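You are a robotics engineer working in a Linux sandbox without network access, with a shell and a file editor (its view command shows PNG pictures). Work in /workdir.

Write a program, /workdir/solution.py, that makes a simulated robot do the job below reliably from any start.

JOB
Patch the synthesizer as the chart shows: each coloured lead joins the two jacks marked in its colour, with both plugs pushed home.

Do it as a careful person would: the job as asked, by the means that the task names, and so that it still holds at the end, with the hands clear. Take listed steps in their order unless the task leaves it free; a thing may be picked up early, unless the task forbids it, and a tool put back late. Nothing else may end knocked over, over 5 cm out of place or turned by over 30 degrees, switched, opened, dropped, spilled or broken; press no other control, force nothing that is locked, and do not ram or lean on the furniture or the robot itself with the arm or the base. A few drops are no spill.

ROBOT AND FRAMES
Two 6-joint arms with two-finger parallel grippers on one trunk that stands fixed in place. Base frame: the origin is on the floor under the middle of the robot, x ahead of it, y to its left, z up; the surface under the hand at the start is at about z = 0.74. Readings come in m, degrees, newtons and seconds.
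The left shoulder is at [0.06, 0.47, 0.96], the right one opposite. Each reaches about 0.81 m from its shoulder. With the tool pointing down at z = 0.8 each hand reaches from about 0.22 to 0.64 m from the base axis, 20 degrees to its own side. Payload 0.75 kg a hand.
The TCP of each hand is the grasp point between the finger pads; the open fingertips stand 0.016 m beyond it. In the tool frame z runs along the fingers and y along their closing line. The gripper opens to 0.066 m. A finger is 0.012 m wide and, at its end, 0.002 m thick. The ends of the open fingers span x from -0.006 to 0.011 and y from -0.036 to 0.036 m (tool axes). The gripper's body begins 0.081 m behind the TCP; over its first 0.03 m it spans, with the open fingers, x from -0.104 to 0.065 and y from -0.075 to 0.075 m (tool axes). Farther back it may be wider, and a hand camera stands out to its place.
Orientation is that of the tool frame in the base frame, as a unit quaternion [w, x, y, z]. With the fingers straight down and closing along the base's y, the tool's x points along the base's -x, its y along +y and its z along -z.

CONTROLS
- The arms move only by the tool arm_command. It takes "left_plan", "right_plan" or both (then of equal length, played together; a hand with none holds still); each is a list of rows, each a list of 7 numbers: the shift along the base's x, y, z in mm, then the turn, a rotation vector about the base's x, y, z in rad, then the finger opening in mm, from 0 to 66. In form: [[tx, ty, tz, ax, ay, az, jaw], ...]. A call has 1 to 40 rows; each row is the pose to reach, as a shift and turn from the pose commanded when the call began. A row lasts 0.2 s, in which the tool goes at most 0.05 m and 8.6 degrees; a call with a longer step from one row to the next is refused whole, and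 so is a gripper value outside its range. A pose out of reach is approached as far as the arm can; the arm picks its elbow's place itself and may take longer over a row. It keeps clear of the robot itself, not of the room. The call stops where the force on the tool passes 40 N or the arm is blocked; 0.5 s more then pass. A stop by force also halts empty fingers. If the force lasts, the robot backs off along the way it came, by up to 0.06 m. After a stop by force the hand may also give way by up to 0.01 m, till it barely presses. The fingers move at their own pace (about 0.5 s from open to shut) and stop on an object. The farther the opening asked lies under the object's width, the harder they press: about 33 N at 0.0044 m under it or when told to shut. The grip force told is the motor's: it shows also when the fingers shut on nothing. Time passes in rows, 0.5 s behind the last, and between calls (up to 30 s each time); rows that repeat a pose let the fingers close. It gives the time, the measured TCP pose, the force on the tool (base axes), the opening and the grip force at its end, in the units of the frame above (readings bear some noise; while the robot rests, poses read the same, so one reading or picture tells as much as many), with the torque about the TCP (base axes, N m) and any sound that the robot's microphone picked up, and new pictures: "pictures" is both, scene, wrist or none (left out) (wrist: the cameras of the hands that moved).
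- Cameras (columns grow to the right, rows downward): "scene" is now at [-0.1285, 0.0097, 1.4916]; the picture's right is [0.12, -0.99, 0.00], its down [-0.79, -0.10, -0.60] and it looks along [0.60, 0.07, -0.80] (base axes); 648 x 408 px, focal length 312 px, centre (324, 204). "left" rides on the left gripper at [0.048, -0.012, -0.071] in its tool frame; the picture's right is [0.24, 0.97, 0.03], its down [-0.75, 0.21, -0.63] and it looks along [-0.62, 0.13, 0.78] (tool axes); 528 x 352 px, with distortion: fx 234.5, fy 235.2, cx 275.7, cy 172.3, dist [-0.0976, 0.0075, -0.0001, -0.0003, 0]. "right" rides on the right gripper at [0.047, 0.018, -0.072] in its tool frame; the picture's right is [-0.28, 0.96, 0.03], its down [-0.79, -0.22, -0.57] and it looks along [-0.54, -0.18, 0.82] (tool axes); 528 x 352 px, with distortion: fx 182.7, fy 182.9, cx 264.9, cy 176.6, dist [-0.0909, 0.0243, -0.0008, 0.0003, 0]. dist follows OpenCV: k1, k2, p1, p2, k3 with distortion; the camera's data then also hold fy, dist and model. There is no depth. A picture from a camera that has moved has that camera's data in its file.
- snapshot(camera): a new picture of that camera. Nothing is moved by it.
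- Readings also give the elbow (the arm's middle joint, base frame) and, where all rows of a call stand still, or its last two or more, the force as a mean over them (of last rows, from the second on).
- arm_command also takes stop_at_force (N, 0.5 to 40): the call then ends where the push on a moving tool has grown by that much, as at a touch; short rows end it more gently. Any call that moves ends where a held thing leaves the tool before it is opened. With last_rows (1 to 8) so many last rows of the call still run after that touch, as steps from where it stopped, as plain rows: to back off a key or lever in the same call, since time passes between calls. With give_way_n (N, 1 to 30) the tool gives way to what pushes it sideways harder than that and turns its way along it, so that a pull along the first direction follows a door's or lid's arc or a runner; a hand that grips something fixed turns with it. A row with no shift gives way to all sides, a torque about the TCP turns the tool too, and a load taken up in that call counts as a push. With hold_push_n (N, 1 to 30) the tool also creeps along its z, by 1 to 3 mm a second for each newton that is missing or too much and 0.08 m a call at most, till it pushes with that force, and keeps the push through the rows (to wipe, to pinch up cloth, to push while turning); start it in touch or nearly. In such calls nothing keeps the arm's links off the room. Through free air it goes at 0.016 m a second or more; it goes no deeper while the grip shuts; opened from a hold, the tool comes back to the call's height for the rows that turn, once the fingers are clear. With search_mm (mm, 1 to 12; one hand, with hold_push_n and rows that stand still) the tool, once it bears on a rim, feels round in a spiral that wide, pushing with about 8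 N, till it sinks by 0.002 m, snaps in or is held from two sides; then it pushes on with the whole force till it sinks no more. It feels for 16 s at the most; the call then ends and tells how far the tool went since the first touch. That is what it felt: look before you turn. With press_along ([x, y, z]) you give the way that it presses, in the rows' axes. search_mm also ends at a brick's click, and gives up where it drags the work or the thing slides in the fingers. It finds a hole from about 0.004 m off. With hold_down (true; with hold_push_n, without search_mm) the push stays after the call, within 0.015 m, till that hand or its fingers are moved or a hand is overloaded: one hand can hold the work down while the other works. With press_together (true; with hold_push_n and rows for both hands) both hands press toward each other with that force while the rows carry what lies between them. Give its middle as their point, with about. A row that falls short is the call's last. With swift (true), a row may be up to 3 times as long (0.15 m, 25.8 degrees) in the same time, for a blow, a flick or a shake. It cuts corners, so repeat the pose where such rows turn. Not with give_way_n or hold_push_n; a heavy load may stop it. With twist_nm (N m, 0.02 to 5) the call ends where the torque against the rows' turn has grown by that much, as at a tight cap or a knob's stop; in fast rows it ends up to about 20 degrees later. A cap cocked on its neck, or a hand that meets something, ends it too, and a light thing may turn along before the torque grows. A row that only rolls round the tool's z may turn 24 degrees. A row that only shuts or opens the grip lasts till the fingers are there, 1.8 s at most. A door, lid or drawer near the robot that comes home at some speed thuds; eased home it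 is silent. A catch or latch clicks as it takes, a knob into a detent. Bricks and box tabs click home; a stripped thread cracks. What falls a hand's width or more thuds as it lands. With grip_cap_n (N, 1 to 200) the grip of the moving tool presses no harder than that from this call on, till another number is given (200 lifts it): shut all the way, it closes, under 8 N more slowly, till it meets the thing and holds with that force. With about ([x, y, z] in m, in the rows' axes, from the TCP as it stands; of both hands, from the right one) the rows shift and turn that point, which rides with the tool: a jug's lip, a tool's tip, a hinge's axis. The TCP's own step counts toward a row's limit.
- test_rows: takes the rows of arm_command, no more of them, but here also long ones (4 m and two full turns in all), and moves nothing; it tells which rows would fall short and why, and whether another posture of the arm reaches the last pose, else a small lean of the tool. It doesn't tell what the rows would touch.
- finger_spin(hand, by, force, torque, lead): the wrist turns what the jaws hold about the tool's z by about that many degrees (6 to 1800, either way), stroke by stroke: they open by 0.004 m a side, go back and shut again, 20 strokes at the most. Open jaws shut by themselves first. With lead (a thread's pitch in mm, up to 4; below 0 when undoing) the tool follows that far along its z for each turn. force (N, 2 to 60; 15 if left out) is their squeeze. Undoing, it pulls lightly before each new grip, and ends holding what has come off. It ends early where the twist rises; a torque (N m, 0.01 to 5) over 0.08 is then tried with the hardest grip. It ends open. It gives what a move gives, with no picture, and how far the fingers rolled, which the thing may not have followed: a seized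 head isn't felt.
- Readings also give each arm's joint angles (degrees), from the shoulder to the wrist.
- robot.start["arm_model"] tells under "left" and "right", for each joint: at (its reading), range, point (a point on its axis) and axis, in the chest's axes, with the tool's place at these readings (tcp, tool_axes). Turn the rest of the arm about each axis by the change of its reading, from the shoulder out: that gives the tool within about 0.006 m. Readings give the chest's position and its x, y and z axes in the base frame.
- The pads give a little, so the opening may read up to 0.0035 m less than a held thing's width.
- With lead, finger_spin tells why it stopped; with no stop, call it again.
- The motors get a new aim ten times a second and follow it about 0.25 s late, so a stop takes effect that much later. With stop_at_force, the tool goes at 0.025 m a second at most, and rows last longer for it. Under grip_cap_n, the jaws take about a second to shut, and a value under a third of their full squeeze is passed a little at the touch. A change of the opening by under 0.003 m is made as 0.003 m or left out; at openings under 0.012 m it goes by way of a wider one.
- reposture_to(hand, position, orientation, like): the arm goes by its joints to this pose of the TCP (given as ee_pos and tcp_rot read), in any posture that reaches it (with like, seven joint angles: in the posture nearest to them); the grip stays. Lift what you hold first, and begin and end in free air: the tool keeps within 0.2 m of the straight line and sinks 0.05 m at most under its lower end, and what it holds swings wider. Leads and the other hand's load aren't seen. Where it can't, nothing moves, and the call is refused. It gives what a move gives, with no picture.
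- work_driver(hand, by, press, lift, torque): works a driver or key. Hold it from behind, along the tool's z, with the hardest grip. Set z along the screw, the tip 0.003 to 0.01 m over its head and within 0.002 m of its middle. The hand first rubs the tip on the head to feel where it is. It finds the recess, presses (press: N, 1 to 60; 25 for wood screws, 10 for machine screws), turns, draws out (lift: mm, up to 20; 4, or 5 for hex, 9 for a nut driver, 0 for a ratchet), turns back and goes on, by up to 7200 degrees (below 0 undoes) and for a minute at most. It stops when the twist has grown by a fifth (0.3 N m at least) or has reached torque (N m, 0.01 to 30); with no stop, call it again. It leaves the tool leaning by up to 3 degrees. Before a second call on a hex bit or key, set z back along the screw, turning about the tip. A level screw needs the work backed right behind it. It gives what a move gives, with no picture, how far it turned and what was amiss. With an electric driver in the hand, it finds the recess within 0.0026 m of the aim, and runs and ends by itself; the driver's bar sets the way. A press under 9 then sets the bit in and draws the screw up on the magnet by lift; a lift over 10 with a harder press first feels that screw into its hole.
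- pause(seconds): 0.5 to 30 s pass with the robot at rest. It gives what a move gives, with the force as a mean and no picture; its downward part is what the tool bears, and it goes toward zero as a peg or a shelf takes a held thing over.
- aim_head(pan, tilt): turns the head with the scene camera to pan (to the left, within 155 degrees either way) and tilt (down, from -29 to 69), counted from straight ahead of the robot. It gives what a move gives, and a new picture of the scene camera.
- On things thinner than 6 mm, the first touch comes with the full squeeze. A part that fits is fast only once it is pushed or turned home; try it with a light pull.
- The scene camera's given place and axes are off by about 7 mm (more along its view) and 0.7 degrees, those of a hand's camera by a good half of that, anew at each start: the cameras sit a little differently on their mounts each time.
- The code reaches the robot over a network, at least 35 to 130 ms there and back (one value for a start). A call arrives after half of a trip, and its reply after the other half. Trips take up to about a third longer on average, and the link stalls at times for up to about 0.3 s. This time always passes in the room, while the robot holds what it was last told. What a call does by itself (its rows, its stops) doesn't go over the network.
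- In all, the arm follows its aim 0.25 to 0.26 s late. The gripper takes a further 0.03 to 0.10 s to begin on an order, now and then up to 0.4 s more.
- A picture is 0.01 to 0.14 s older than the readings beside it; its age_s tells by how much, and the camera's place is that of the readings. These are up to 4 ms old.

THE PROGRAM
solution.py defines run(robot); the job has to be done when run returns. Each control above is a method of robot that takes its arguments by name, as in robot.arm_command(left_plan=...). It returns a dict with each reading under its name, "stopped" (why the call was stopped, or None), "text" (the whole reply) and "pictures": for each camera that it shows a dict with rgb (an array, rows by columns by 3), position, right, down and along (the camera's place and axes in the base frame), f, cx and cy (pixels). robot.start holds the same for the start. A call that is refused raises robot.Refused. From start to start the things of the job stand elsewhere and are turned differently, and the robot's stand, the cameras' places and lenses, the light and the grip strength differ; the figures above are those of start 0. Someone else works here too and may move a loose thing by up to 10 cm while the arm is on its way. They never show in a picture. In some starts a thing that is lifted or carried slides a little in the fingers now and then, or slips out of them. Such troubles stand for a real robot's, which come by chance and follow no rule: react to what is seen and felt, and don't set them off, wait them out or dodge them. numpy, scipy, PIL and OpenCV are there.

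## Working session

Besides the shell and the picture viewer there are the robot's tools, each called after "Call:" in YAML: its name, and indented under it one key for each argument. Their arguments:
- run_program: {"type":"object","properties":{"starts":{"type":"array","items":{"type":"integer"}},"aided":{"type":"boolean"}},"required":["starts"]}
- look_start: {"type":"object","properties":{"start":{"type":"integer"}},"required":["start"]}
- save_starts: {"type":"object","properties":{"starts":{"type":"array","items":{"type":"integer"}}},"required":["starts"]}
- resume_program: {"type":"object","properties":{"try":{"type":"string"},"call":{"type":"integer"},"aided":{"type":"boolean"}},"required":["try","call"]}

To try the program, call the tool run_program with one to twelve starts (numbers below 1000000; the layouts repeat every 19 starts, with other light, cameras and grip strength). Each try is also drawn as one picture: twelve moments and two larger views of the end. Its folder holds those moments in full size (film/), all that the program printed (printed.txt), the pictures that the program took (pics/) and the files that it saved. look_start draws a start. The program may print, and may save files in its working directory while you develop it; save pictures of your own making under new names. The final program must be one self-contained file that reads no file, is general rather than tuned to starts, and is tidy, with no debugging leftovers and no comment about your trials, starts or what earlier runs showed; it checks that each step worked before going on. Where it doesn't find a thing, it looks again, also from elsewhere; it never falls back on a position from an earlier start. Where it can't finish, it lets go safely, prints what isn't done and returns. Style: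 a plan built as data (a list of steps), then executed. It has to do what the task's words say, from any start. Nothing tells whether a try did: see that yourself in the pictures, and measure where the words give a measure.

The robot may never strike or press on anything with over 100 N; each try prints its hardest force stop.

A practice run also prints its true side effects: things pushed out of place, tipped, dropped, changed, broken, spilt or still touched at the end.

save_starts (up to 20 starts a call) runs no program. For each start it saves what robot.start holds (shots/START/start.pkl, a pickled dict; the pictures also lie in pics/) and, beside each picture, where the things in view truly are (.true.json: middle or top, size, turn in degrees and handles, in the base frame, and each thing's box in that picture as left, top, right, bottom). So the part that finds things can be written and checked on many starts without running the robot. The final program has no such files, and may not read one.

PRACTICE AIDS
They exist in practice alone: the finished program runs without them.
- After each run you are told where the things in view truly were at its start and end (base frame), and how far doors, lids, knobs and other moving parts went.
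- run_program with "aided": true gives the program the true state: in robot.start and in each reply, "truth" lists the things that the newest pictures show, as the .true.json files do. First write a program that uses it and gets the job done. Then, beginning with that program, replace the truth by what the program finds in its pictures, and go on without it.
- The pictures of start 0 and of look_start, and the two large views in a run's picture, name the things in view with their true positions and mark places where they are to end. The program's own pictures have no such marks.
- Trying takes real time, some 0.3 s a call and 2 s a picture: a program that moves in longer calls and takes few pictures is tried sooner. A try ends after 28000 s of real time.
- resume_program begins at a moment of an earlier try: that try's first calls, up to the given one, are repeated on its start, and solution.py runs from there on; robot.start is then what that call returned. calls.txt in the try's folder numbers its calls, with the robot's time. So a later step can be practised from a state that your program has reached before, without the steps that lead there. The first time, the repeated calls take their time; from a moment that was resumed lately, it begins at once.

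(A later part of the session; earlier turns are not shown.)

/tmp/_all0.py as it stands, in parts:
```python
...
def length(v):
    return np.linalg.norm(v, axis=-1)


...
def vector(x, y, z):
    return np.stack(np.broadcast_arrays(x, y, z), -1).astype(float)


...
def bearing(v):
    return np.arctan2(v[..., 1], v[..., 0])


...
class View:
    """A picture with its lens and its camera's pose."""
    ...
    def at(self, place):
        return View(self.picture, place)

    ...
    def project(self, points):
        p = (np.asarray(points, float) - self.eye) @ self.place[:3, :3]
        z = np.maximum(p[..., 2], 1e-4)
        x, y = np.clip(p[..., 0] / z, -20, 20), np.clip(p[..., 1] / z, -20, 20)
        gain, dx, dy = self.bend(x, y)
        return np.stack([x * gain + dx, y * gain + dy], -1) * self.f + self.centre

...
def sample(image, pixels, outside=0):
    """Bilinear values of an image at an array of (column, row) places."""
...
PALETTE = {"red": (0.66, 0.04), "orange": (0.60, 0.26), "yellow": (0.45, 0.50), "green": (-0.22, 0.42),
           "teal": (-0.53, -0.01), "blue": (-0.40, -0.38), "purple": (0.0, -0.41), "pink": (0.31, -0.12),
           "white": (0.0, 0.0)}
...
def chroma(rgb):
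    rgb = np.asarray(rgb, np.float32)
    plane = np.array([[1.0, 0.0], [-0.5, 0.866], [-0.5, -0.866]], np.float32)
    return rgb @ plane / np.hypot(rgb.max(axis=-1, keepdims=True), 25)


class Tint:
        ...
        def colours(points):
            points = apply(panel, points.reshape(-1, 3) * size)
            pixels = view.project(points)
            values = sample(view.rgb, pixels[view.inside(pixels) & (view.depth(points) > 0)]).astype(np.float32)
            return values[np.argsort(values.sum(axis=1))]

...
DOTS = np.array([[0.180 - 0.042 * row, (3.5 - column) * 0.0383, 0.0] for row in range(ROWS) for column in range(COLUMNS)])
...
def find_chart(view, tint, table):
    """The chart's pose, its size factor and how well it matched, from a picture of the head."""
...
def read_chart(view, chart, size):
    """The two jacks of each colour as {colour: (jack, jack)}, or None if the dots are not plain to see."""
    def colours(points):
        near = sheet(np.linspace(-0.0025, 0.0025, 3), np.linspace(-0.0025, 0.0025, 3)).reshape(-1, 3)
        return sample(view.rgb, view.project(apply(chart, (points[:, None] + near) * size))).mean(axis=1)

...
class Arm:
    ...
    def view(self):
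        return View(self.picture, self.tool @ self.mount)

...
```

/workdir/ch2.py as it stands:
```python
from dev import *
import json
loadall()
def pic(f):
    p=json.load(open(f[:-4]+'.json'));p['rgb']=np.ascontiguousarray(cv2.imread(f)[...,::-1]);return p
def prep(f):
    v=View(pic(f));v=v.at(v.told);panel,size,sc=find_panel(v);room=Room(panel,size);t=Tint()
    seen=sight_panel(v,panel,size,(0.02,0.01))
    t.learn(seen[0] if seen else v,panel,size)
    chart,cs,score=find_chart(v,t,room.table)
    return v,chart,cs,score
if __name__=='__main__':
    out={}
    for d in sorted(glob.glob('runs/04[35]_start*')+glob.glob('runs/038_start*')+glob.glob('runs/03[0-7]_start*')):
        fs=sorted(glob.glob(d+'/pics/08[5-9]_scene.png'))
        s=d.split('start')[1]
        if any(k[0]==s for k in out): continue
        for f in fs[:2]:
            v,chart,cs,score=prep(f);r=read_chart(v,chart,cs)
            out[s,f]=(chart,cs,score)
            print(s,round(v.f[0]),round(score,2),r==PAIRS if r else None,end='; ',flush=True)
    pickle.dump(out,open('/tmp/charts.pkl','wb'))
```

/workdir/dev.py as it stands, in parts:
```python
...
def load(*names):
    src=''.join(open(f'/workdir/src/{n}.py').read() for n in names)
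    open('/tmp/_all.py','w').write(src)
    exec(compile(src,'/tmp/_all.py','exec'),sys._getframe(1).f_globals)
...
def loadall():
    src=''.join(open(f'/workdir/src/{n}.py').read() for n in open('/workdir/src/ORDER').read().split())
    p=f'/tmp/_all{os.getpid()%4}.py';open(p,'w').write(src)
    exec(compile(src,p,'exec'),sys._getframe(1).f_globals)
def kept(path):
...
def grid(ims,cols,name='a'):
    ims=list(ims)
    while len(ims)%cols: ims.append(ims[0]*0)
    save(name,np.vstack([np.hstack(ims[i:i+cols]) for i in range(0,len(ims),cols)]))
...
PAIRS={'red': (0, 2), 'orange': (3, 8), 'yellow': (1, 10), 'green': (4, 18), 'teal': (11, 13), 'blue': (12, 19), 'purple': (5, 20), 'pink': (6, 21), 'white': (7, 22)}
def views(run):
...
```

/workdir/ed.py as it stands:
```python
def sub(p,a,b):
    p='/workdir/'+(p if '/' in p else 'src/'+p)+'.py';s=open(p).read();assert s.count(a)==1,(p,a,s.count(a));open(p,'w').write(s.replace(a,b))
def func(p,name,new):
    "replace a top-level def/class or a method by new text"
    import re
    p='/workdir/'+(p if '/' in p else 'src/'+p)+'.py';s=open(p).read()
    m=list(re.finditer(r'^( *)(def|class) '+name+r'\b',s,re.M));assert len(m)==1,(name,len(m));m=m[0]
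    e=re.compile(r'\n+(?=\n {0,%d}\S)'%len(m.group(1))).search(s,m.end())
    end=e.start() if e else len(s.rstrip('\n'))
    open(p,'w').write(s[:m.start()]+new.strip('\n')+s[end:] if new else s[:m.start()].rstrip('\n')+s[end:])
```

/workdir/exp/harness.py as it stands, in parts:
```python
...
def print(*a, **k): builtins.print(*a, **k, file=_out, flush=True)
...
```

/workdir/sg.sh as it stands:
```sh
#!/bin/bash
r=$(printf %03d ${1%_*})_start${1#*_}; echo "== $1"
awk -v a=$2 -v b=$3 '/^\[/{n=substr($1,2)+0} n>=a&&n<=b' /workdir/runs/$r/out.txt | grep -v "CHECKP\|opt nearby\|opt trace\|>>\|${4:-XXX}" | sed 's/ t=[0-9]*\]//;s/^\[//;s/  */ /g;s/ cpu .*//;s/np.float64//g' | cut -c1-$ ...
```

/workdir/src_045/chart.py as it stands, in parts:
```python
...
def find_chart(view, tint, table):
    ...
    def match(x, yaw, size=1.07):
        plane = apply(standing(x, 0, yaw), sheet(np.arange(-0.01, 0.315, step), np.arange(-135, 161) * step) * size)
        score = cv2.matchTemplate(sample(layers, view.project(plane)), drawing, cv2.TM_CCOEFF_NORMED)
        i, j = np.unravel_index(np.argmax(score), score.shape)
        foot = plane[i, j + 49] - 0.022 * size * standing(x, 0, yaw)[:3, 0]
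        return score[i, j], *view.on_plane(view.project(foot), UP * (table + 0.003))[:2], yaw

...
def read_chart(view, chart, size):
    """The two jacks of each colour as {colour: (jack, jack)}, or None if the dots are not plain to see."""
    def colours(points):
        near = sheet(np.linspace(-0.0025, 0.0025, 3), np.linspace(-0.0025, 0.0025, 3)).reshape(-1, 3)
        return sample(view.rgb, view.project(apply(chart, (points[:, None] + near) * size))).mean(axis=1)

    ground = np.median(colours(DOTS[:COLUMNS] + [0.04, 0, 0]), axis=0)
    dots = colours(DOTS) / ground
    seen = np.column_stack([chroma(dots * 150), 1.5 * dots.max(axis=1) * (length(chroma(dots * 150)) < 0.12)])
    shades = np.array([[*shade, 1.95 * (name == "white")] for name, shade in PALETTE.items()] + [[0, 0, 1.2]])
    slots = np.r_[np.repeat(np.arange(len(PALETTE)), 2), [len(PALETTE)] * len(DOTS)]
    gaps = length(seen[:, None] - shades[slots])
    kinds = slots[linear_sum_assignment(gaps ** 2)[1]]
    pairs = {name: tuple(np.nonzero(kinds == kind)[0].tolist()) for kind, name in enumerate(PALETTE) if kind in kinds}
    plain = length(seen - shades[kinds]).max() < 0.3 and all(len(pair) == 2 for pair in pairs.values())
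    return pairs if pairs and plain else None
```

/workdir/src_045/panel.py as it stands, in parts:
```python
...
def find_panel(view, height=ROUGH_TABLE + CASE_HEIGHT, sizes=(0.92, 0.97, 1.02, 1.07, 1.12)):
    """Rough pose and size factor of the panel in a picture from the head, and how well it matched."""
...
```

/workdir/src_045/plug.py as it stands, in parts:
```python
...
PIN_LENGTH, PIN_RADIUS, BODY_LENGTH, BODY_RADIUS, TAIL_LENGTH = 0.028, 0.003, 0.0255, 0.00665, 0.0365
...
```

View /workdir/v/a.png

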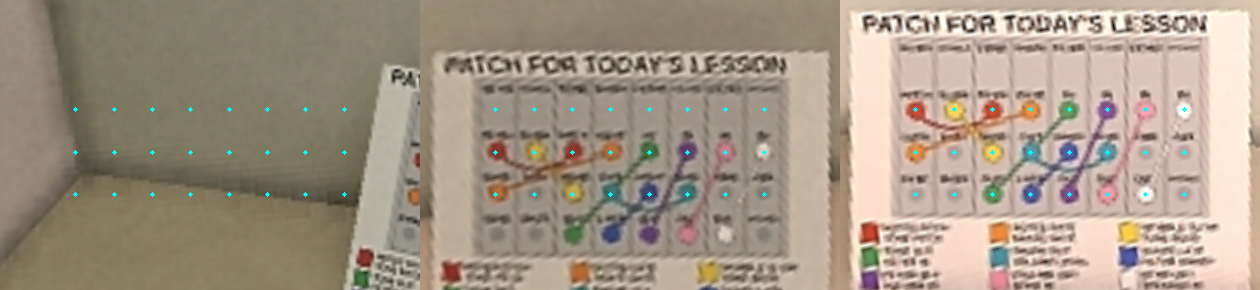

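```bash
cd /workdir && cat > ch4.py <<'E'
from ch2 import *
for d in ['043_start85']+[x[5:] for x in glob.glob('runs/03*_start28')[:1]+glob.glob('runs/03*_start9')[:1]]+['038_start66']:
    st=sorted(glob.glob(f'runs/{d}/state_*.bin'),key=lambda f:int(f.split('_')[-1][:-4]))[0]
    rig=kept('/workdir/'+st)[0];room=rig.room
    f=sorted(glob.glob(f'runs/{d}/pics/08[5-9]_scene.png'))[0]
    v=View(pic(f));v0=v.at(v.told);v=v.at(v.told@rig.head_error)
    p,s,sc=find_panel(v0)
    print(d,'true panel',room.panel[:3,3],round(room.size,3),'rough',p[:3,3],round(s,3),round(sc,2),'chart',room.chart[:3,3],round(room.chart_size,2),np.degrees(bearing(room.chart[:3,0])).round(),'score',round(find_chart(v,rig.head_tint,room.table)[2],2))
    f=sorted(glob.glob(f'runs/{d}/pics/00[1-9]_scene.png'))[0];v=View(pic(f));p,s,sc=find_panel(v.at(v.told));print('   first',p[:3,3],round(s,3),round(sc,2))
E
python ch4.py; sed -n 1,75p src/panel.py
```

```text
043_start85 true panel [0.4666 0.0995 0.794 ] 1.025 rough [0.45  0.088 0.803] 0.987 0.88 chart [0.7158 0.0557 0.7375] 0.99 -13.0 score 0.65
   first [0.447 0.085 0.803] 0.987 0.88
037_start28 true panel [0.467  0.0993 0.7936] 1.026 rough [0.45  0.103 0.803] 1.003 0.87 chart [0.7165 0.0546 0.7371] 0.99 -12.0 score 0.58
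   first [0.45  0.1   0.803] 0.987 0.87
030_start9 true panel [0.4671 0.0992 0.7932] 1.027 rough [0.438 0.088 0.803] 0.987 0.86 chart [0.7164 0.0544 0.7366] 0.99 -13.0 score 0.66
   first [0.435 0.085 0.803] 0.987 0.85
038_start66 true panel [0.4669 0.0995 0.7934] 1.027 rough [0.441 0.094 0.803] 0.987 0.89 chart [0.7162 0.0557 0.7369] 0.99 -13.0 score 0.71
   first [0.438 0.094 0.803] 0.987 0.87


# The synthesizer's own frame: origin amid the jacks on the panel's face, x toward the knobs, y to the left.
# Its measures are nominal; the size factor of this one is found with its place.
COLUMNS, ROWS = 8, 3
JACKS = np.array([[(1 - row) * 0.044, (3.5 - column) * 0.040, 0.0]
                  for row in range(ROWS) for column in range(COLUMNS)])
KNOBS = JACKS[:COLUMNS] + [0.042, 0.0, 0.0]
RING_INNER, RING_OUTER = 0.0036, 0.0082
CASE_FRONT, CASE_BACK, CASE_SIDE, CASE_HEIGHT = -0.070, 0.123, 0.178, 0.058
ROUGH_TABLE = 0.745


def grey(rgb):
    return cv2.cvtColor(rgb, cv2.COLOR_RGB2GRAY).astype(np.float32)


def ring_shade(radius, soft):
    return (np.clip((radius - RING_INNER) / soft + 0.5, 0, 1) * np.clip((RING_OUTER - radius) / soft + 0.5, 0, 1))


def panel_shade(points):
    """How bright the synthesizer and the table round it look from above, at points of its frame."""
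    x, y = points[..., 0], points[..., 1]
    out = np.where((x > CASE_FRONT - 0.035) & (x < CASE_BACK) & (np.abs(y) < CASE_SIDE), 0.0, 0.7)
    for jack in JACKS:
        out += 0.9 * ring_shade(np.hypot(x - jack[0], y - jack[1]), 0.002)
        out += 0.5 * ((np.abs(x - jack[0] - 0.016) < 0.004) & (np.abs(y - jack[1]) < 0.013))
    for knob in KNOBS:
        out += np.hypot((x - knob[0] - 0.01) / 1.5, y - knob[1]) < 0.009
    return out.astype(np.float32)


def find_panel(view, height=ROUGH_TABLE + CASE_HEIGHT, sizes=(0.92, 0.97, 1.02, 1.07, 1.12)):
    """Rough pose and size factor of the panel in a picture from the head, and how well it matched."""
    step = 0.003
    xs, ys = np.arange(0.15, 0.95, step), np.arange(-0.5, 0.6, step)
    top = sample(grey(view.rgb), view.project(sheet(xs, ys, height)))

    def detail(image):
        return cv2.GaussianBlur(image, (0, 0), 1.0) - 0.7 * cv2.GaussianBlur(image, (0, 0), 5.0)

    top = detail(top)
    fine = np.arange(-0.32, 0.32, 0.0015)
    drawing = cv2.GaussianBlur(panel_shade(sheet(fine, fine)), (0, 0), 1.0)
    patch = sheet(np.arange(-40, 46) * step, np.arange(-68, 69) * step)

    def match(yaw, size):
        local = (patch @ about(Z, yaw) / size - fine[0]) / 0.0015
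        score = cv2.matchTemplate(top, detail(sample(drawing, local[..., 1::-1])), cv2.TM_CCOEFF_NORMED)
        i, j = np.unravel_index(np.argmax(score), score.shape)
        return score[i, j], yaw, size, xs[i + 40], ys[j + 68]

    best = max(match(yaw, size) for yaw in np.radians(np.arange(-39, 40, 3)) for size in sizes)
    best = max(match(best[1] + a, best[2] + b) for a in (-0.018, 0, 0.018) for b in (-0.017, 0, 0.017))
    return pose(about(Z, best[1]), [best[3], best[4], height]), best[2], best[0]


def vertex(a, b, c):
    """Where between three evenly spaced values their peak lies, from -1 to 1."""
    return np.clip(0.5 * (a - c) / np.minimum(a - 2 * b + c, -1e-6), -1, 1)


def ring_candidates(view, panel, size, reach, least):
    """Pixels of the things that look like jack rings, were the panel where it is thought to be."""
    step = 0.001
    xs = np.arange(-0.056 - reach, 0.056 + reach, step)
    ys = np.arange(-0.152 - reach, 0.152 + reach, step)
    points = apply(panel, sheet(xs, ys) * size)
    top = sample(view.rgb.min(axis=2).astype(np.float32), view.project(points), 30)
    near = np.arange(-11, 12) * step
    ring = ring_shade(np.linalg.norm(sheet(near, near), axis=-1), 0.002).astype(np.float32)
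    ring -= ring.mean()
    ring /= np.linalg.norm(ring)
    spread = cv2.blur(top * top, ring.shape) - cv2.blur(top, ring.shape) ** 2
```

```bash
cd /workdir && python - <<'E'
from ed import *
sub('chart','''    dots = colours(DOTS) / ground
    seen = np.column_stack([chroma(dots * 150), 1.5 * dots.max(axis=1) * (length(chroma(dots * 150)) < 0.12)])
    shades = np.array([[*shade, 1.95 * (name == "white")] for name, shade in PALETTE.items()] + [[0, 0, 1.2]])
''','''    dots = colours(DOTS) / ground
    seen = np.column_stack([chroma(dots * 150), np.clip(4 * (dots.min(axis=1) - 0.9), 0, 0.6)])    # only white outshines the ground
    shades = np.array([[*shade, 0.6 * (name == "white")] for name, shade in PALETTE.items()] + [[0, 0, 0]])
''')
sub('chart','.max() < 0.3 and','.max() < 0.36 and')
sub('chart','np.arange(-0.01, 0.315, step)','np.arange(-0.03, 0.335, step)')
E
cat > ch5.py <<'E'
from ch2 import *
C=pickle.load(open('/tmp/charts.pkl','rb'))
from collections import Counter
res=Counter()
for (s,f),(chart,cs,score) in C.items():
    if score<.45: continue
    p=pic(f)
    for name,gain,blur,sat in (('asis',1,0,1),('bright',1.15,0,1),('dark',.6,0,1),('blur',1,.6,1),('pale',1,0,.8),('warm',np.array([1.12,1,.9]),0,1)):
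        rgb=p['rgb'].astype(np.float32)
        if blur: rgb=cv2.GaussianBlur(rgb,(0,0),blur)
        m=rgb.mean(2,keepdims=True);rgb=m+(rgb-m)*sat
        v=View({**p,'rgb':np.clip(rgb*gain,0,255).astype(np.uint8)});v=v.at(v.told);r=read_chart(v,chart,cs)
        res[name,'ok' if r==PAIRS else 'none' if r is None else 'WRONG']+=1
        if r!=PAIRS: print(s,name,r is None,end='; ')
print(sorted(res.items()))
for (s,f),(chart,cs,score) in list(C.items())[::2]:
    if score<.45:
        v,chart,cs,score=prep(f);print(s,round(score,2),read_chart(v,chart,cs)==PAIRS)
E
python ch5.py
```

```text
3 bright True; 3 warm True; 3 bright True; 3 warm True; 120 pale True; 124 bright True; 124 warm True; 124 bright False; 124 warm True; [(('asis', 'ok'), 106), (('blur', 'ok'), 106), (('bright', 'WRONG'), 1), (('bright', 'none'), 3), (('bright', 'ok'), 102), (('dark', 'ok'), 106), (('pale', 'none'), 1), (('pale', 'ok'), 105), (('warm', 'none'), 4), (('warm', 'ok'), 102)]
9 0.66 True
28 0.59 True
85 0.65 True
```

```bash
cd /workdir && python - <<'E'
from ed import *
sub('chart','np.clip(4 * (dots.min(axis=1) - 0.9), 0, 0.6)','np.clip(5 * (dots.min(axis=1) - 0.88), 0, 0.6)')
E
python ch5.py | head -1; W=150 ./sg.sh 45_99 120 150 'opt \|mv follow\|mv withdraw'
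```

```text
3 bright True; 3 warm True; 3 bright True; 3 warm True; 120 pale True; 124 bright True; 124 warm True; 124 bright False; 124 warm True; [(('asis', 'ok'), 106), (('blur', 'ok'), 106), (('bright', 'WRONG'), 1), (('bright', 'none'), 3), (('bright', 'ok'), 102), (('dark', 'ok'), 106), (('pale', 'none'), 1), (('pale', 'ok'), 105), (('warm', 'none'), 4), (('warm', 'ok'), 102)]
== 45_99
120 mv hand_over l 301 -130 1189 e -0.4 -0.4 -0.8 F 4 -12 3 o 65.8
121 fit see_slant 0.82 d -3.9 -3.3 1.2 tilt -0.8 -0.0
122 fit see_own 0.64 d 5.0 0.2 5.0 tilt 0.0 0.3
122 held see_slant 15.0 0.2 26.3 lat 0.3 slid 6.8 0.64
122 slant held 15.0 0.2 26.3 phi 22.3 0.82
122 CATCH_OTHER_END right white
124 fit see_plug 0.68 d 11.9 0.3 -2.8 tilt -5.9 -6.9
124 fit see_plug 0.67 d 12.1 27.0 -11.3 tilt -6.4 25.9
124 fit see_plug 0.63 d -9.9 17.7 -4.1 tilt -25.7 16.2
124 fit see_plug 0.50 d -10.5 -9.0 -2.5 tilt -13.5 -5.1
124 fit see_plug 0.64 d 10.6 -25.5 -8.1 tilt -2.8 -33.2
124 fit see_plug 0.68 d 31.0 -16.0 -16.1 tilt 17.9 -27.9
124 fit see_plug 0.67 d 35.9 7.5 -17.9 tilt 25.1 2.0
126 fit see_plug 1.27 0.55 d -4.9 -3.3 2.1 tilt 4.6 4.8
128 fit see_plug 1.21 1.24 0.54 d 0.4 -0.0 0.4 tilt -0.1 0.1
130 fit see_plug 1.20 d -0.2 0.1 -0.1 tilt -0.6 0.1
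132 fit see_plug 1.20 d -0.1 0.1 -0.0 tilt -0.7 0.1
134 fit see_plug 1.20 d -0.1 0.1 -0.0 tilt -0.6 0.1
136 fit see_plug 1.20 d -0.1 0.1 -0.0 tilt -0.7 0.1
136 swing 0.0 -0.1 0.1 -0.1
137 mv take l 361 -163 924 e -0.8 0.5 1.5 F -4 10 2 o 37.8
138 grip l 0 5.4 F -3 7 1
138 closed held -15.9 -0.0 4.6 phi 74.0
138 PLUG_IN right white 22
139 rings track_panel 17
141 mv take_aim r 413 -87 903 e 0.0 0.9 0.8 F -0 1 3 o 13.8
142 fit see_own 0.49 d 2.1 0.1 2.2 tilt 0.0 -0.8
142 held firm 17.8 0.2 27.4 lat -0.8 slid 2.9 0.49
142 aim held 15.0 0.2 26.3 phi 22.3 fix 0.0 0.0 0.0 tip 0.8 0.8 40.8
143 mv plug_in r 413 -88 901 e -0.2 0.1 -0.8 F 4 5 1 o 13.7
146 SHOW_PLUG right white
148 fit see_slant 0.38 d -7.5 -5.6 -2.4 tilt -0.2 -0.0
149 fit see_own 0.65 d 0.7 -0.5 11.5 tilt 0.0 -0.2
149 held see_slant 20.1 -0.4 36.4 lat -0.2 slid 7.3 0.65
149 slant held 20.1 -0.4 36.4 phi 22.3 0.38
Trouble: the white plug does not find its jack
149 RECOVER
150 grip r 66.0 66.0 F 1 0 2
150 HAND_OVER left white
```

```bash
cd /workdir && W=130 ./sg.sh 45_99 74 725 'opt \|mv ' | grep "held\|HAND_OVER\|PLUG_IN\|dip\|deep\|grip r 0\|Trouble" | cut -c1-120 | head -130
```

```text
100 closed held -17.7 0.0 7.7 phi 80.1
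102 HAND_OVER left white
Trouble: the right hand does not see the white plug
107 HAND_OVER left white
Trouble: the right hand does not see the white plug
110 HAND_OVER left white
117 grip r 0 13.8 F -1 -3 -1
117 closed held 8.5 0.0 23.7 phi 23.1
122 held see_slant 15.0 0.2 26.3 lat 0.3 slid 6.8 0.64
122 slant held 15.0 0.2 26.3 phi 22.3 0.82
138 closed held -15.9 -0.0 4.6 phi 74.0
138 PLUG_IN right white 22
142 held firm 17.8 0.2 27.4 lat -0.8 slid 2.9 0.49
142 aim held 15.0 0.2 26.3 phi 22.3 fix 0.0 0.0 0.0 tip 0.8 0.8 40.8
149 held see_slant 20.1 -0.4 36.4 lat -0.2 slid 7.3 0.65
149 slant held 20.1 -0.4 36.4 phi 22.3 0.38
Trouble: the white plug does not find its jack
150 HAND_OVER left white
157 grip r 0 13.7 F -4 -6 0
157 closed held 7.8 0.0 23.3 phi 22.1
162 held see_slant 12.5 0.2 24.8 lat 0.9 slid 4.7 0.57
162 slant held 12.5 0.2 24.8 phi 21.8 0.97
Trouble: the left hand does not see the white plug
Trouble: the left hand does not see the white plug
204 closed held -17.4 0.0 2.5 phi 72.4
204 PLUG_IN right white 22
208 held firm 16.0 0.5 26.1 lat 0.6 slid 3.7 0.52
208 aim held 12.5 0.2 24.8 phi 21.8 fix 0.0 0.0 0.0 tip -0.2 -1.1 41.0
215 held see_slant 22.1 0.4 40.7 lat 1.1 slid 12.8 0.79
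215 slant held 22.1 0.4 40.7 phi 21.8 0.26
Trouble: the white plug does not find its jack
216 HAND_OVER left white
223 grip r 0 13.3 F -8 -8 -4
223 closed held 6.6 0.0 24.0 phi 23.1
228 held see_slant 2.9 0.1 23.1 lat 0.4 slid 3.6 0.43
228 slant held 2.9 0.1 23.1 phi 23.1 0.23
Trouble: the left hand does not see the white plug
Trouble: the left hand got no good hold
Trouble: a move was stopped: stopped in row 17 (right hand): the held thing left the tool; the commanded pose is now the
272 closed held -20.1 -0.0 1.6 phi 70.6
274 HAND_OVER left white
283 grip r 0 13.9 F -3 -4 0
283 closed held 8.7 0.0 22.2 phi 24.1
288 held see_slant 10.3 0.6 20.9 lat 0.0 slid 0.1 0.42
288 slant held 10.3 0.6 20.9 phi 36.5 0.78
288 HAND_OVER right white
295 closed held -17.3 -0.0 1.8 phi 70.8
298 HAND_OVER left white
305 grip r 0 13.7 F -7 -7 -4
305 closed held 8.7 0.0 23.7 phi 23.7
310 held see_slant 15.3 -0.7 25.8 lat -0.4 slid 6.7 0.63
310 slant held 15.3 -0.7 25.8 phi 23.8 1.02
310 PLUG_IN right white 22
314 held firm 20.6 0.6 28.6 lat 0.2 slid 5.7 0.69
314 aim held 15.3 -0.7 25.8 phi 23.8 fix 0.0 0.0 0.0 tip -0.1 -0.5 40.4
321 held see_slant 22.7 -0.3 40.0 lat 0.5 slid 10.3 0.80
321 slant held 22.7 -0.3 40.0 phi 23.2 0.85
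Trouble: the white plug does not find its jack
321 HAND_OVER right white
328 closed held -17.1 -0.0 5.0 phi 76.8
331 HAND_OVER left white
340 grip r 0 13.7 F -8 -8 -4
340 closed held 7.4 0.0 23.8 phi 22.0
345 held see_slant 6.7 -0.7 25.4 lat 0.3 slid 0.8 0.38
345 slant held 6.7 -0.7 25.4 phi 14.5 1.15
345 PLUG_IN right white 22
349 held firm 4.9 0.1 25.8 lat 1.2 slid 1.4 0.65
371 held firm 4.4 -0.3 27.2 lat 2.5 slid 0.1 0.75
371 aim held 4.9 0.1 25.8 phi 14.4 fix -0.2 0.2 0.1 tip -0.1 -0.4 7.5
374 @ dip 0.1 -0.2 -1.2 F 1 1 3
376 @ deep -3.5 0.4 -10.1 9.0
377 @ deep -1.7 0.0 -19.1 14.0
418 grip r 0 13.5 F -3 -5 4
418 closed held 14.8 0.0 16.9 phi 66.0
419 HAND_OVER right white
429 closed held -16.2 -0.0 3.9 phi 74.5
432 HAND_OVER left white
439 grip r 0 13.7 F -6 -7 -1
439 closed held 7.9 0.0 23.8 phi 23.0
444 held see_slant 6.8 0.2 24.1 lat -0.8 slid 0.8 0.40
444 slant held 6.8 0.2 24.1 phi 22.3 1.36
450 closed held 2.1 -0.0 5.2 phi 74.0
450 PLUG_IN right white 7
454 held firm 6.6 -0.2 24.9 lat -0.9 slid 0.1 0.62
458 aim held 6.6 -0.2 24.9 phi 22.3 fix 0.2 0.2 0.6 tip -0.0 0.8 8.3
461 @ dip 1.5 -0.7 0.3 F 2 2 3
463 @ deep -1.5 -0.1 -6.1 9.0
464 @ deep -2.6 -0.1 -17.8 14.0
501 grip r 0 13.7 F -5 -4 3
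501 closed held 13.1 0.0 11.9 phi 84.9
503 HAND_OVER right pink
510 closed held -16.1 -0.0 2.3 phi 71.5
513 HAND_OVER left pink
520 grip r 0 13.7 F -7 -9 -5
520 closed held 8.5 0.0 23.2 phi 23.5
525 held see_slant 8.0 0.3 23.4 lat 0.1 slid 0.4 0.49
525 slant held 8.0 0.3 23.4 phi 23.3 1.12
541 closed held -15.5 0.0 3.6 phi 71.3
541 PLUG_IN right pink 21
545 held firm 10.0 0.8 24.5 lat 0.4 slid 2.2 0.51
545 aim held 8.0 0.3 23.4 phi 23.3 fix 0.0 0.0 0.0 tip 0.5 0.4 41.4
552 held see_slant 7.9 -0.3 24.0 lat -0.2 slid 0.0 0.51
552 slant held 7.9 -0.3 24.0 phi 23.8 0.86
Trouble: the pink plug does not find its jack
552 PLUG_IN right pink 21
556 held firm 9.2 0.6 24.6 lat 0.5 slid 1.5 0.48
578 held firm 7.8 -0.1 24.4 lat 0.4 slid 1.3 0.39
578 aim held 9.2 0.6 24.6 phi 23.7 fix -0.3 0.0 0.2 tip -1.6 0.1 4.9
584 @ dip 0.9 -1.4 -0.6 F 2 2 3
586 @ deep -2.3 0.8 -8.4 9.0
587 @ deep -2.8 0.4 -19.4 14.0
599 HAND_OVER left pink
607 grip r 0 13.7 F -7 -10 -0
607 closed held 8.4 0.0 24.4 phi 23.2
612 held see_slant 7.9 0.2 24.7 lat -0.4 slid 0.4 0.53
612 slant held 7.9 0.2 24.7 phi 24.2 1.27
618 closed held 2.1 -0.0 6.6 phi 82.3
618 PLUG_IN right pink 6
622 held firm 7.8 -0.1 25.1 lat -0.5 slid 0.1 0.52
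626 aim held 7.8 -0.1 25.1 phi 24.2 fix -0.2 -0.2 1.0 tip -1.1 -0.0 8.8
632 @ dip 1.1 -0.9 0.3 F 1 0 3
634 @ deep -1.2 0.1 -6.2 9.0
635 @ deep -2.6 0.7 -17.4 14.0
674 grip r 0 13.7 F -2 -2 2
674 closed held 16.3 0.0 12.4 phi 85.7
676 HAND_OVER right purple
683 closed held -16.9 0.0 1.3 phi 70.8
686 HAND_OVER left purple
693 grip r 0 13.7 F -6 -9 -5
693 closed held 8.0 0.0 22.6 phi 23.3
```

```bash
cd /workdir && python vw.py 4 z 45_99:111-122,142,148,149
```

```text
(no output)
```

View /workdir/v/a.png

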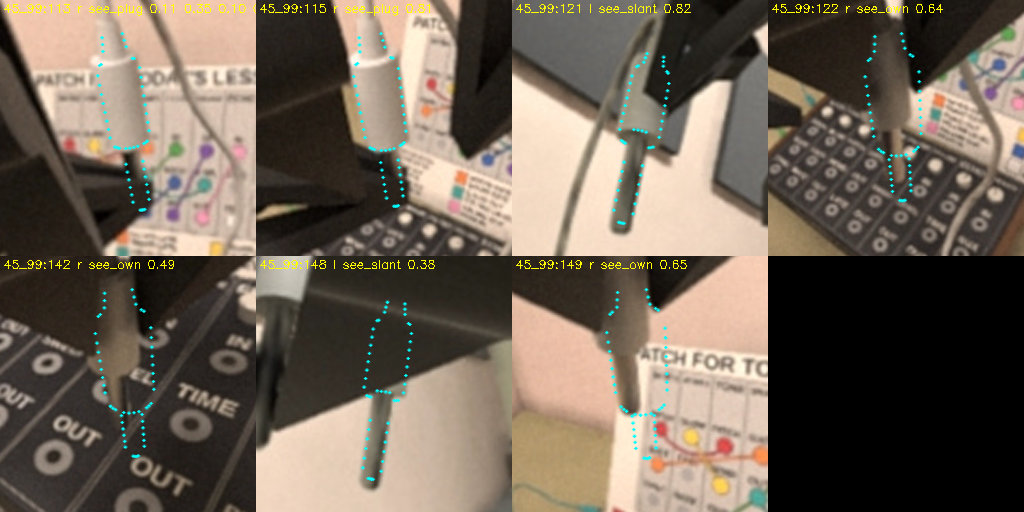

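```bash
cd /workdir && sed -n 1,185p src/plug.py; sed -n 60,90p dev.py
```

```text
# A plug's frame has its origin in the body's front face and z toward the tip; nominal measures.
PIN_LENGTH, PIN_RADIUS, BODY_LENGTH, BODY_RADIUS, TAIL_LENGTH = 0.028, 0.003, 0.0255, 0.00665, 0.0365
CABLE_RADIUS, CABLE_LENGTH = 0.0021, 0.308
BODY_MIDDLE = np.array([0.0, 0.0, -BODY_LENGTH / 2])
LYING = np.array([0.02, 0.15, 0.001, 0.003, 0.003])    # doubt about a plug that lies flat with its x upward
SIDE, FRONT, REAR = 0, 1, -1
# What shows of a plug, told by the stretch that is left out. OWN is a hand's view of the plug whose body it holds.
WHOLE, BODY_ONLY, OWN, FRONT_ONLY, ENDS_ONLY = (0, 0), (0.013, 1), (0.001, 1), (-1, -0.007), (-0.022, -0.003)


def contour_marks():
    """Places on a plug's outline: (along the axis, radius, kind, sine of the angle round it, is coloured)."""
    marks = [(s, BODY_RADIUS, SIDE, 1, 1) for s in np.linspace(0.002 - BODY_LENGTH, -0.002, 8)]
    marks += [(-BODY_LENGTH - s, 0.00425 - 0.13 * s, SIDE, 1, 1) for s in (0.005, 0.007, 0.009)]
    marks += [(0, BODY_RADIUS, FRONT, sine, 1) for sine in (0.1, 0.3, 0.62, 0.72, 0.82)]
    marks += [(-BODY_LENGTH, BODY_RADIUS, REAR, sine, 1) for sine in (0.76, 0.84)]
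    marks += [(s, PIN_RADIUS, SIDE, 1, 0) for s in np.linspace(0.009, PIN_LENGTH - 0.003, 6)]
    marks += [(PIN_LENGTH, 0.0018, FRONT, sine, 0) for sine in (0.15, 0.45)]
    return np.vstack([marks, np.array(marks) * [1, 1, 1, -1, 1]])


MARKS = contour_marks()
COLOURED, TIP = MARKS[:, 4] > 0, MARKS[:, 0] == PIN_LENGTH
STRETCH = np.where(MARKS[:, 2] == SIDE, MARKS[:, 3], 0) + 3 * COLOURED    # the two sides and the ends, of pin and body
PINCHED = np.abs(MARKS[:, 0] + 0.01) < 0.009                         # hidden by the fingers that hold the body
SHADED = 0.8 * ((MARKS[:, 0] == 0) & (np.abs(MARKS[:, 3]) > 0.5))    # the front face may be too dark to show its colour


def outline(eye, points, axes, size, marks):
    """For plugs seen from `eye`: the marks' places and their outward directions across the line of sight."""
    along, radius, kind, sine = marks[:, 0] * size, marks[:, 1] * size, marks[:, 2], marks[:, 3]
    to_eye = eye - points
    height = np.sum(to_eye * axes, axis=1, keepdims=True)
    near = to_eye - height * axes
    distance = np.maximum(np.linalg.norm(near, axis=1, keepdims=True), 0.01)
    near = near / distance
    near_rim = (kind * (along - height) > 0) | ((along == 0) & (np.abs(sine) < 0.5))
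    cosine = np.where(kind == SIDE, radius / distance, np.sqrt(1 - sine ** 2) * np.where(near_rim, 1, -1))
    sine = np.sign(sine) * np.sqrt(1 - cosine ** 2)
    near, across, axes = near[:, None], np.cross(axes, near)[:, None], axes[:, None]
    radial = cosine[..., None] * near + sine[..., None] * across
    places = points[:, None] + along[:, None] * axes + radius[:, None] * radial
    sight = places - eye
    rim = unit(np.sum(sight * radial, -1, keepdims=True) * axes - np.sum(sight * axes, -1, keepdims=True) * radial)
    rim *= np.sign(np.sum(rim * axes, -1, keepdims=True)) * kind[:, None]
    return places, np.where((kind == SIDE)[:, None], radial, rim)


def varied(plug, changes):
    """Places and axes of a plug after (tilt to x, tilt to y, shift x, y, z) in its own frame, about its body."""
    tilt = length(changes[:, :2])[:, None]
    axes = np.hstack([changes[:, :2] * np.sinc(tilt / np.pi), np.cos(tilt)]) @ plug[:3, :3].T
    return apply(plug, changes[:, 2:] + BODY_MIDDLE) - axes * BODY_MIDDLE[2], axes


def varied_pose(plug, change):
    points, axes = varied(plug, change[None])
    return pose(frame(axes[0], plug[:3, 0]), points[0])


class Shot:
    """A view made ready for finding the plugs of one colour by the part of them that shows."""

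    def __init__(self, view, tint, colour, size, part=WHOLE, favour=1):
        self.view, self.tint, self.size, self.colour, self.part = view, tint, size, colour, part
        self.by_edges = colour == "white" and favour > 1 and part is not OWN    # in the air, white takes on the tint of the room
        self.plain = self.shows(MARKS[:, 0]) & ~(PINCHED & (part is OWN))
        self.image = cv2.GaussianBlur(view.rgb.astype(np.float32), (0, 0), 0.7)
        self.like = tint.likeness(self.image, colour, favour)
        self.layers = np.dstack([np.sqrt(self.image + 10), self.like])
        down, right = np.gradient(self.layers[..., :3], axis=(0, 1))
        energy = dot(right, right) + dot(down, down)
        self.grain = (np.dstack([dot(right, right) - dot(down, down), 2 * dot(right, down)])
                      / (0.7 * energy + 0.5 * cv2.GaussianBlur(energy, (0, 0), 1.5) + 0.05)[..., None])

    def shows(self, stations):
        return (stations <= self.part[0]) | (stations >= self.part[1])

    def scores(self, points, axes):
        """From 0 to 1: how much of each plug's outline is an edge, with the lead's colour inside the body."""
        def core(*stations):
            stations = np.array(stations)[self.shows(np.array(stations)), None] * self.size
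            return sample(self.like, self.view.project(points[:, None] + stations * axes[:, None])).mean(axis=1)

        some = np.nonzero(self.shows(MARKS[:, 0]))[0][1::2]
        places, outward = outline(self.view.eye, points, axes, self.size, MARKS[some])
        step = np.maximum(0.0016, 1.2 * length(points - self.view.eye) / self.view.f[0])[:, None, None]
        inner, outer = (sample(self.layers, self.view.project(places + way * step * outward)) for way in (-1, 1))
        contrast = np.sum((inner[..., :3] - outer[..., :3]) ** 2, axis=-1)
        contrast = contrast / (contrast + 0.7)
        border = contrast if self.colour == "white" else 0.25 * contrast + 0.75 * (1 - outer[..., 3])
        body = (np.maximum(inner[..., 3], SHADED[some]) * border)[:, COLOURED[some]].mean(axis=1)
        body = (0.75 * body + 0.25) * core(-0.033, -0.028, -0.02, -0.012, -0.005)
        if not self.shows(PIN_LENGTH):
            return body
        pin = 0.5 * contrast[:, ~(COLOURED | TIP)[some]].mean(axis=1) + 0.5 * contrast[:, TIP[some]].mean(axis=1)
        bare = 1 - 0.3 * core(0.012, 0.018, 0.024) * (self.colour != "white")
        return body * bare * (1 + (pin - 0.8) * (0.8 if self.part is FRONT_ONLY else 0.2))

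    def edginess(self, places, outward):
        """From -1 to 1: how exactly an edge runs through each place, across its outward direction."""
        pixels = self.view.project(places)
        right, down = np.moveaxis(unit(self.view.project(places + 0.001 * outward) - pixels), -1, 0)
        return dot(sample(self.grain, pixels), np.stack([right ** 2 - down ** 2, 2 * right * down], -1))

    def crispness(self, points, axes):
        """How exactly edges run along all stretches of each outline; about 0.45 at most by chance."""
        some = self.plain & (COLOURED | self.shows(PIN_LENGTH))
        along = self.edginess(*outline(self.view.eye, points, axes, self.size, MARKS[some]))
        stretches = [along[:, STRETCH[some] == stretch].mean(axis=1) for stretch in set(STRETCH[some])]
        return np.mean(stretches, axis=0) - 0.3 * np.std(stretches, axis=0)

    def merits(self, points, axes, strict=False):
        """Scores and crispness in one figure."""
        scores, crispness = self.scores(points, axes), self.crispness(points, axes)
        if self.by_edges:
            return 0.25 * scores + 0.9 * crispness
        return scores * (1 + (crispness - 0.45) * (1.5 if strict or self.colour == "white" else 0.6))

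    def trust(self, plug):
        """From 0 to 1: how surely the plug is there, by its colour or by its edges."""
        points, axes = plug[None, :3, 3], plug[None, :3, 2]
        return max(self.scores(points, axes)[0] * (0.45 if self.by_edges else 1), 2 * self.crispness(points, axes)[0] - 0.55)

    def trailing(self, plug):
        """From -1 to 1: how much more of the lead's colour shows behind the plug's tail than beyond its tip."""
        fans = np.multiply.outer(np.outer([-1, 1], [0.047, 0.052, 0.057]), heading(np.linspace(-0.1, 0.1, 7))[:, ::-1])
        behind, beyond = sample(self.like, self.view.project(apply(plug, (BODY_MIDDLE + fans) * self.size))).max(axis=2).mean(axis=1)
        return behind - beyond

    def edges(self, plug, reach):
        """Edges near the outline: places, outward directions, how far out each lies, a pixel's size there, trust."""
        places, outward = (a[0] for a in outline(self.view.eye, plug[None, :3, 3], plug[None, :3, 2], self.size, MARKS))
        pixels = self.view.project(places)
        normals = self.view.project(places + 0.001 * outward) - pixels
        scale = 0.001 / (np.linalg.norm(normals, axis=1) + 1e-6)
        offsets = np.arange(-14, 15) * 0.5
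        lines = sample(np.dstack([self.image, self.like]), pixels[:, None] + offsets[:, None] * unit(normals)[:, None])
        slope = np.linalg.norm(lines[:, 5:-3, :3] - lines[:, 3:-5, :3], axis=-1)
        inner = np.maximum(lines[:, :-8, 3], SHADED[:, None])
        outer = lines[:, 8:, 3] * (0.3 if self.colour == "white" else 0.9)
        fitting = np.where(COLOURED[:, None], 1 if self.by_edges else inner * (1 - outer), 0.5)
        peaks = (slope > np.roll(slope, 1, axis=1)) & (slope >= np.roll(slope, -1, axis=1))
        merit = peaks * fitting * slope ** 2 / (slope ** 2 + 100) * np.exp(-0.5 * (offsets[4:-4] / reach) ** 2)
        rows, best = np.arange(len(MARKS)), 1 + np.argmax(merit[:, 1:-1], axis=1)
        found = offsets[4 + best] + 0.5 * vertex(slope[rows, best - 1], slope[rows, best], slope[rows, best + 1])
        seen = self.view.inside(pixels, 5) & (self.view.depth(places) > 0.02) & self.plain
        return places, outward, found * scale, scale, merit[rows, best] * seen


def search_plug(shots, guess, spread):
    """The change to a guessed plug pose that best matches the shots; `spread` is the guess's doubt."""
    def merit(changes):
        return np.mean([shot.merits(*varied(guess, changes)) for shot in shots], axis=0) - 0.008 * length(changes / spread) ** 2

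    eye, effort = apply(inverse(guess), shots[0].view.eye), 4 if shots[0].by_edges else 1
    changes = DICE.normal(size=(effort * (5000 if max(spread / [30, 30, 1, 1, 1]) > 0.01 else 1200), 5)) * spread * 1.3
    merits, step = merit(changes), np.minimum(spread, [0.15, 0.15, 0.002, 0.002, 0.002])
    for count, shrink in zip(effort * np.array([40, 30, 20, 14, 10, 6, 3, 2]), np.geomspace(0.8, 0.15, 8)):
        moves = DICE.normal(size=(count, effort * 320 // count, 5)) * step * shrink
        changes = changes[np.argsort(-merits)[:count], None]
        moves[..., 2:] += unit(changes[..., 2:] - eye) * DICE.normal(size=moves[..., :1].shape) * min(spread[2:]) * shrink * 1.5
        moves[:, 0] = 0
        merits = merit((changes + moves).reshape(-1, 5)).reshape(count, -1)
        changes, merits = (changes + moves)[np.arange(count), merits.argmax(axis=1)], merits.max(axis=1)
    return changes[np.argmax(merits)]


def refine_plug(shots, guess, spread, change, slack=0.001):
    """Fit the outline to the edges. All shots but the first may be out of place by `slack`."""
    doubt = np.r_[spread, np.tile([0.25, slack, slack, slack], len(shots))]
    doubt[6:9] = 1e-6
    values = np.r_[change, np.zeros(4 * len(shots))]
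    plug, shifts = varied_pose(guess, change), DICE.normal(size=(600, 3)) * 1.5
    for first, shot in zip(range(10, len(values), 4), shots[1:]):
        merit = shot.merits(plug[:3, 3] + shifts * slack, np.tile(plug[:3, 2], (len(shifts), 1))) - 0.015 * dot(shifts, shifts)
        values[first:first + 3] = shifts[np.argmax(merit)] * slack
    for reach in (3.0, 3.0, 2.0, 2.0, 1.3, 1.0, 1.0)[3 * shots[0].by_edges:]:
        plug = varied_pose(guess, values[:5])
        axis = plug[:3, 2]
        spins = np.cross(axis, varied(guess, values[:5] + 1e-4 * np.eye(5)[:2])[1]) / 1e-4
        firmness, pull = np.diag(doubt ** -2.0), -values / doubt ** 2
        for first, shot in zip(range(5, len(values), 4), shots):
    V,F=pickle.load(open(d+'/views.pkl','rb'))
    class L(dict):
        def __missing__(s,n): e=V[n];s[n]=g['View']({**e['picture'],'rgb':cv2.imdecode(e['picture']['rgb'],1)},e['place']);return s[n]
    rig=kept(sorted(glob.glob(d+'/state_*'),key=lambda p:int(p.split('_')[-1][:-4]))[0])[0];W=L()
    def shot(n,part=None,colour=None,favour=4):
        c=V[n]['cam'];return g['Shot'](W[n],rig.head_tint if c=='scene' else rig.arms[c=='right'].tint,colour or V[n]['colour'],rig.room.size,part or g['WHOLE'],favour)
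    return shot,V,F,rig
```

```bash
cd /workdir && cat > mt.py <<'E'
from dev import *
loadall()
for d in sorted(glob.glob('runs/04[35]_start*')+glob.glob('runs/038_start*')):
    try: V,F=pickle.load(open(d+'/views.pkl','rb'));st=sorted(glob.glob(f'{d}/state_*.bin'),key=lambda f:int(f.split('_')[-1][:-4]))[0]
    except Exception: continue
    rig=kept('/workdir/'+st)[0];o=[]
    for a in rig.arms:
        sc=[f['scores'][0] for f in F if f['who']=='see_own' and V[f['n'][0]]['cam']==a.hand]
        o.append('%s y%5.1f x%.0f z%.0f f%.0f own %s'%(a.hand[0],a.mount[1,3]*1e3,a.mount[0,3]*1e3,a.mount[2,3]*1e3,a.picture['f'],'%.2f(%d)'%(np.median(sc),len(sc)) if sc else '-'))
    print(d[5:].replace('start',''),' | '.join(o))
E
python mt.py; python vw.py 4 z 45_99:525,545,552,556,578,612,622,698
```

```text
038_57 l y-16.8 x50 z-64 f163 own 0.88(88) | r y 10.3 x55 z-66 f186 own 0.55(8)
038_58 l y-13.1 x54 z-69 f165 own 0.93(45) | r y 20.5 x53 z-74 f180 own 0.71(8)
038_59 l y-18.2 x53 z-67 f178 own 0.84(92) | r y 15.0 x49 z-72 f201 own -
038_61 l y -9.2 x55 z-68 f163 own 0.94(20) | r y  2.9 x46 z-66 f171 own 0.78(39)
038_64 l y-14.6 x51 z-70 f189 own 0.92(101) | r y 13.7 x59 z-74 f177 own 0.74(8)
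038_66 l y-15.2 x51 z-74 f182 own 0.96(76) | r y  8.0 x57 z-69 f195 own 0.60(8)
038_68 l y-14.1 x50 z-64 f185 own 0.92(73) | r y 20.0 x49 z-78 f174 own 0.67(8)
038_70 l y-12.7 x53 z-72 f168 own 0.91(81) | r y 15.7 x42 z-67 f169 own 0.81(8)
038_71 l y-13.2 x55 z-68 f168 own - | r y  6.8 x55 z-75 f182 own 0.81(23)
038_72 l y-21.5 x61 z-75 f188 own 0.83(63) | r y  7.2 x49 z-68 f167 own -
038_74 l y-19.6 x52 z-70 f167 own 0.86(69) | r y  8.6 x53 z-73 f192 own 0.64(8)
038_75 l y-10.3 x57 z-72 f183 own 0.78(171) | r y 21.0 x54 z-79 f206 own -
043_76 l y-19.4 x50 z-68 f245 own 0.84(68) | r y  9.0 x52 z-62 f201 own 0.55(8)
043_78 l y-11.7 x54 z-72 f276 own 0.94(72) | r y 11.7 x53 z-66 f185 own -
043_80 l y-12.8 x54 z-74 f171 own 0.89(28) | r y 14.8 x47 z-68 f190 own 0.85(27)
043_81 l y-14.6 x43 z-61 f181 own 0.91(82) | r y 22.1 x52 z-71 f179 own 0.76(8)
043_82 l y-27.0 x47 z-69 f170 own - | r y 12.3 x49 z-65 f166 own 0.77(32)
043_83 l y-19.7 x55 z-73 f228 own 0.90(72) | r y  9.0 x48 z-64 f185 own 0.76(8)
043_85 l y-14.2 x54 z-72 f191 own 0.91(68) | r y 18.6 x50 z-70 f229 own 0.76(8)
043_87 l y-16.1 x52 z-71 f198 own 0.88(66) | r y 20.0 x56 z-68 f190 own 0.55(8)
043_89 l y -5.7 x50 z-65 f190 own - | r y 18.4 x49 z-67 f176 own 0.51(3)
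043_90 l y-15.7 x56 z-77 f166 own 0.89(50) | r y  9.8 x56 z-69 f166 own 0.86(24)
043_92 l y-10.4 x53 z-74 f196 own 0.94(60) | r y 20.6 x47 z-58 f247 own 0.67(17)
043_94 l y-17.8 x51 z-67 f174 own 0.92(77) | r y 18.1 x48 z-69 f186 own -
045_120 l y-14.5 x56 z-71 f199 own 0.94(32) | r y 23.6 x46 z-68 f174 own 0.63(8)
045_122 l y-16.5 x44 z-66 f198 own 0.95(41) | r y 14.9 x50 z-71 f178 own -
045_126 l y-14.8 x57 z-76 f179 own 0.94(28) | r y 13.5 x52 z-71 f160 own 0.92(13)
045_127 l y-16.5 x44 z-69 f199 own 0.94(35) | r y 20.4 x47 z-77 f180 own 0.54(4)
045_129 l y-12.4 x51 z-74 f172 own 0.94(48) | r y 10.3 x53 z-68 f192 own -
045_131 l y-16.7 x53 z-67 f166 own 0.91(40) | r y 20.9 x51 z-66 f180 own 0.63(4)
045_132 l y-17.8 x50 z-64 f175 own 0.84(52) | r y 13.5 x45 z-68 f207 own -
045_96 l y-17.2 x59 z-65 f197 own 0.93(36) | r y 19.4 x55 z-76 f203 own 0.76(4)
045_97 l y-15.3 x46 z-67 f154 own 0.93(38) | r y 17.0 x54 z-67 f186 own -
045_98 l y-15.2 x46 z-66 f171 own 0.96(29) | r y 10.1 x50 z-69 f183 own 0.79(18)
045_99 l y-11.0 x46 z-66 f168 own - | r y 27.4 x49 z-72 f190 own 0.52(26)
```

View /workdir/v/a.png

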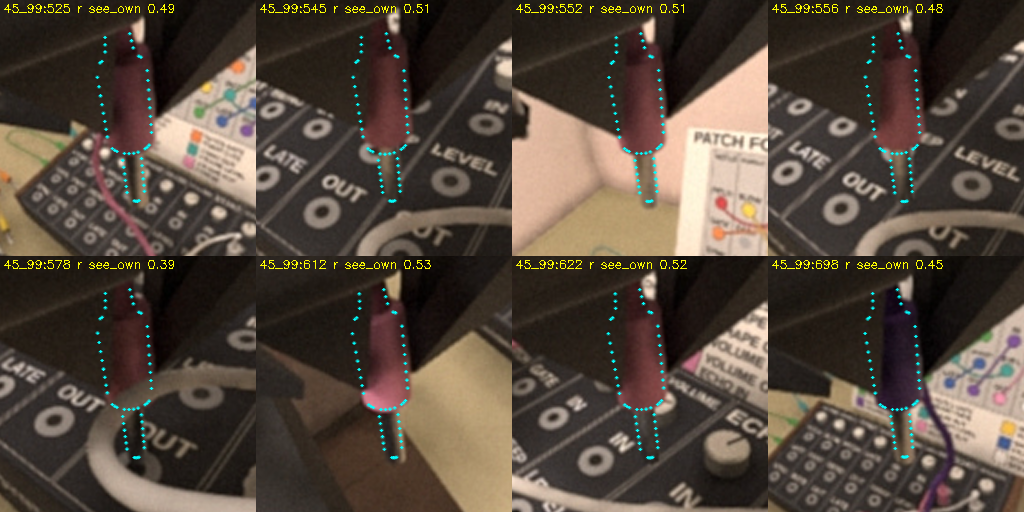

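```bash
cd /workdir && sed -n 185,205p src/plug.py; cat > fe.py <<'E'
from dev import *
loadall()
ims=[]
for run,hand,pick in (('45_99','right',[552,612]),('38_72','left',None),('43_76','left',None)):
    shot,V,F,rig=views(run);arm=rig.arms[hand=='right']
    ns=pick or [f['n'][0] for f in F if f['who']=='see_own' and V[f['n'][0]]['cam']==hand and f['colour']=='yellow'][:1]
    for n in ns:
        v=shot(n).view.at(arm.mount);y=np.sign(arm.mount[1,3])*BODY_RADIUS*rig.room.size
        P=vector(np.arange(.04,-.015,-.0002)[:,None],y,np.arange(-.03,.03,.0002))
        im=np.ascontiguousarray((255*(sample(v.rgb,v.project(P))/255.)**.55).astype(np.uint8))
        for x in range(0,275,50): im[x,::3]=(0,255,255)
        for z in range(0,300,50): im[::3,z]=(0,255,255)
        cv2.circle(im,(150,200),3,(255,0,0),-1)
        ims.append(im)
grid(ims,4)
E
python fe.py
```

```text
        for first, shot in zip(range(5, len(values), 4), shots):
            shown = shifted(plug, values[first + 1:first + 4])
            places, outward, miss, scale, trust = shot.edges(shown, reach)
            slope = np.zeros((len(MARKS), len(values)))
            slope[:, :2], slope[:, 2:5] = np.cross(places - apply(shown, BODY_MIDDLE), outward) @ spins.T, outward @ guess[:3, :3]
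            slope[:, first], slope[:, first + 1:first + 4] = scale * COLOURED, outward
            miss = miss - values[first] * slope[:, first]
            trust = trust * (COLOURED | TIP | (reach < 1.5) | (shot.part in (FRONT_ONLY, ENDS_ONLY)))
            weight = trust / (0.4 * scale) ** 2 / (1 + (miss / scale / (0.5 * reach)) ** 2)
            firmness, pull = firmness + slope.T * weight @ slope, pull + slope.T * weight @ miss
        values = values + np.linalg.solve(firmness, pull)
    return varied_pose(guess, values[:5])


def find_plug(shots, guess, spread, slack=0.001):
    """The pose of the plug near a guess, and how well each shot shows it."""
    spread = np.asarray(spread, float)
    plug = refine_plug(shots, guess, spread, search_plug(shots[:1] if slack > 0.002 else shots, guess, spread), slack)
    return plug, [shot.trust(plug) for shot in shots]
```

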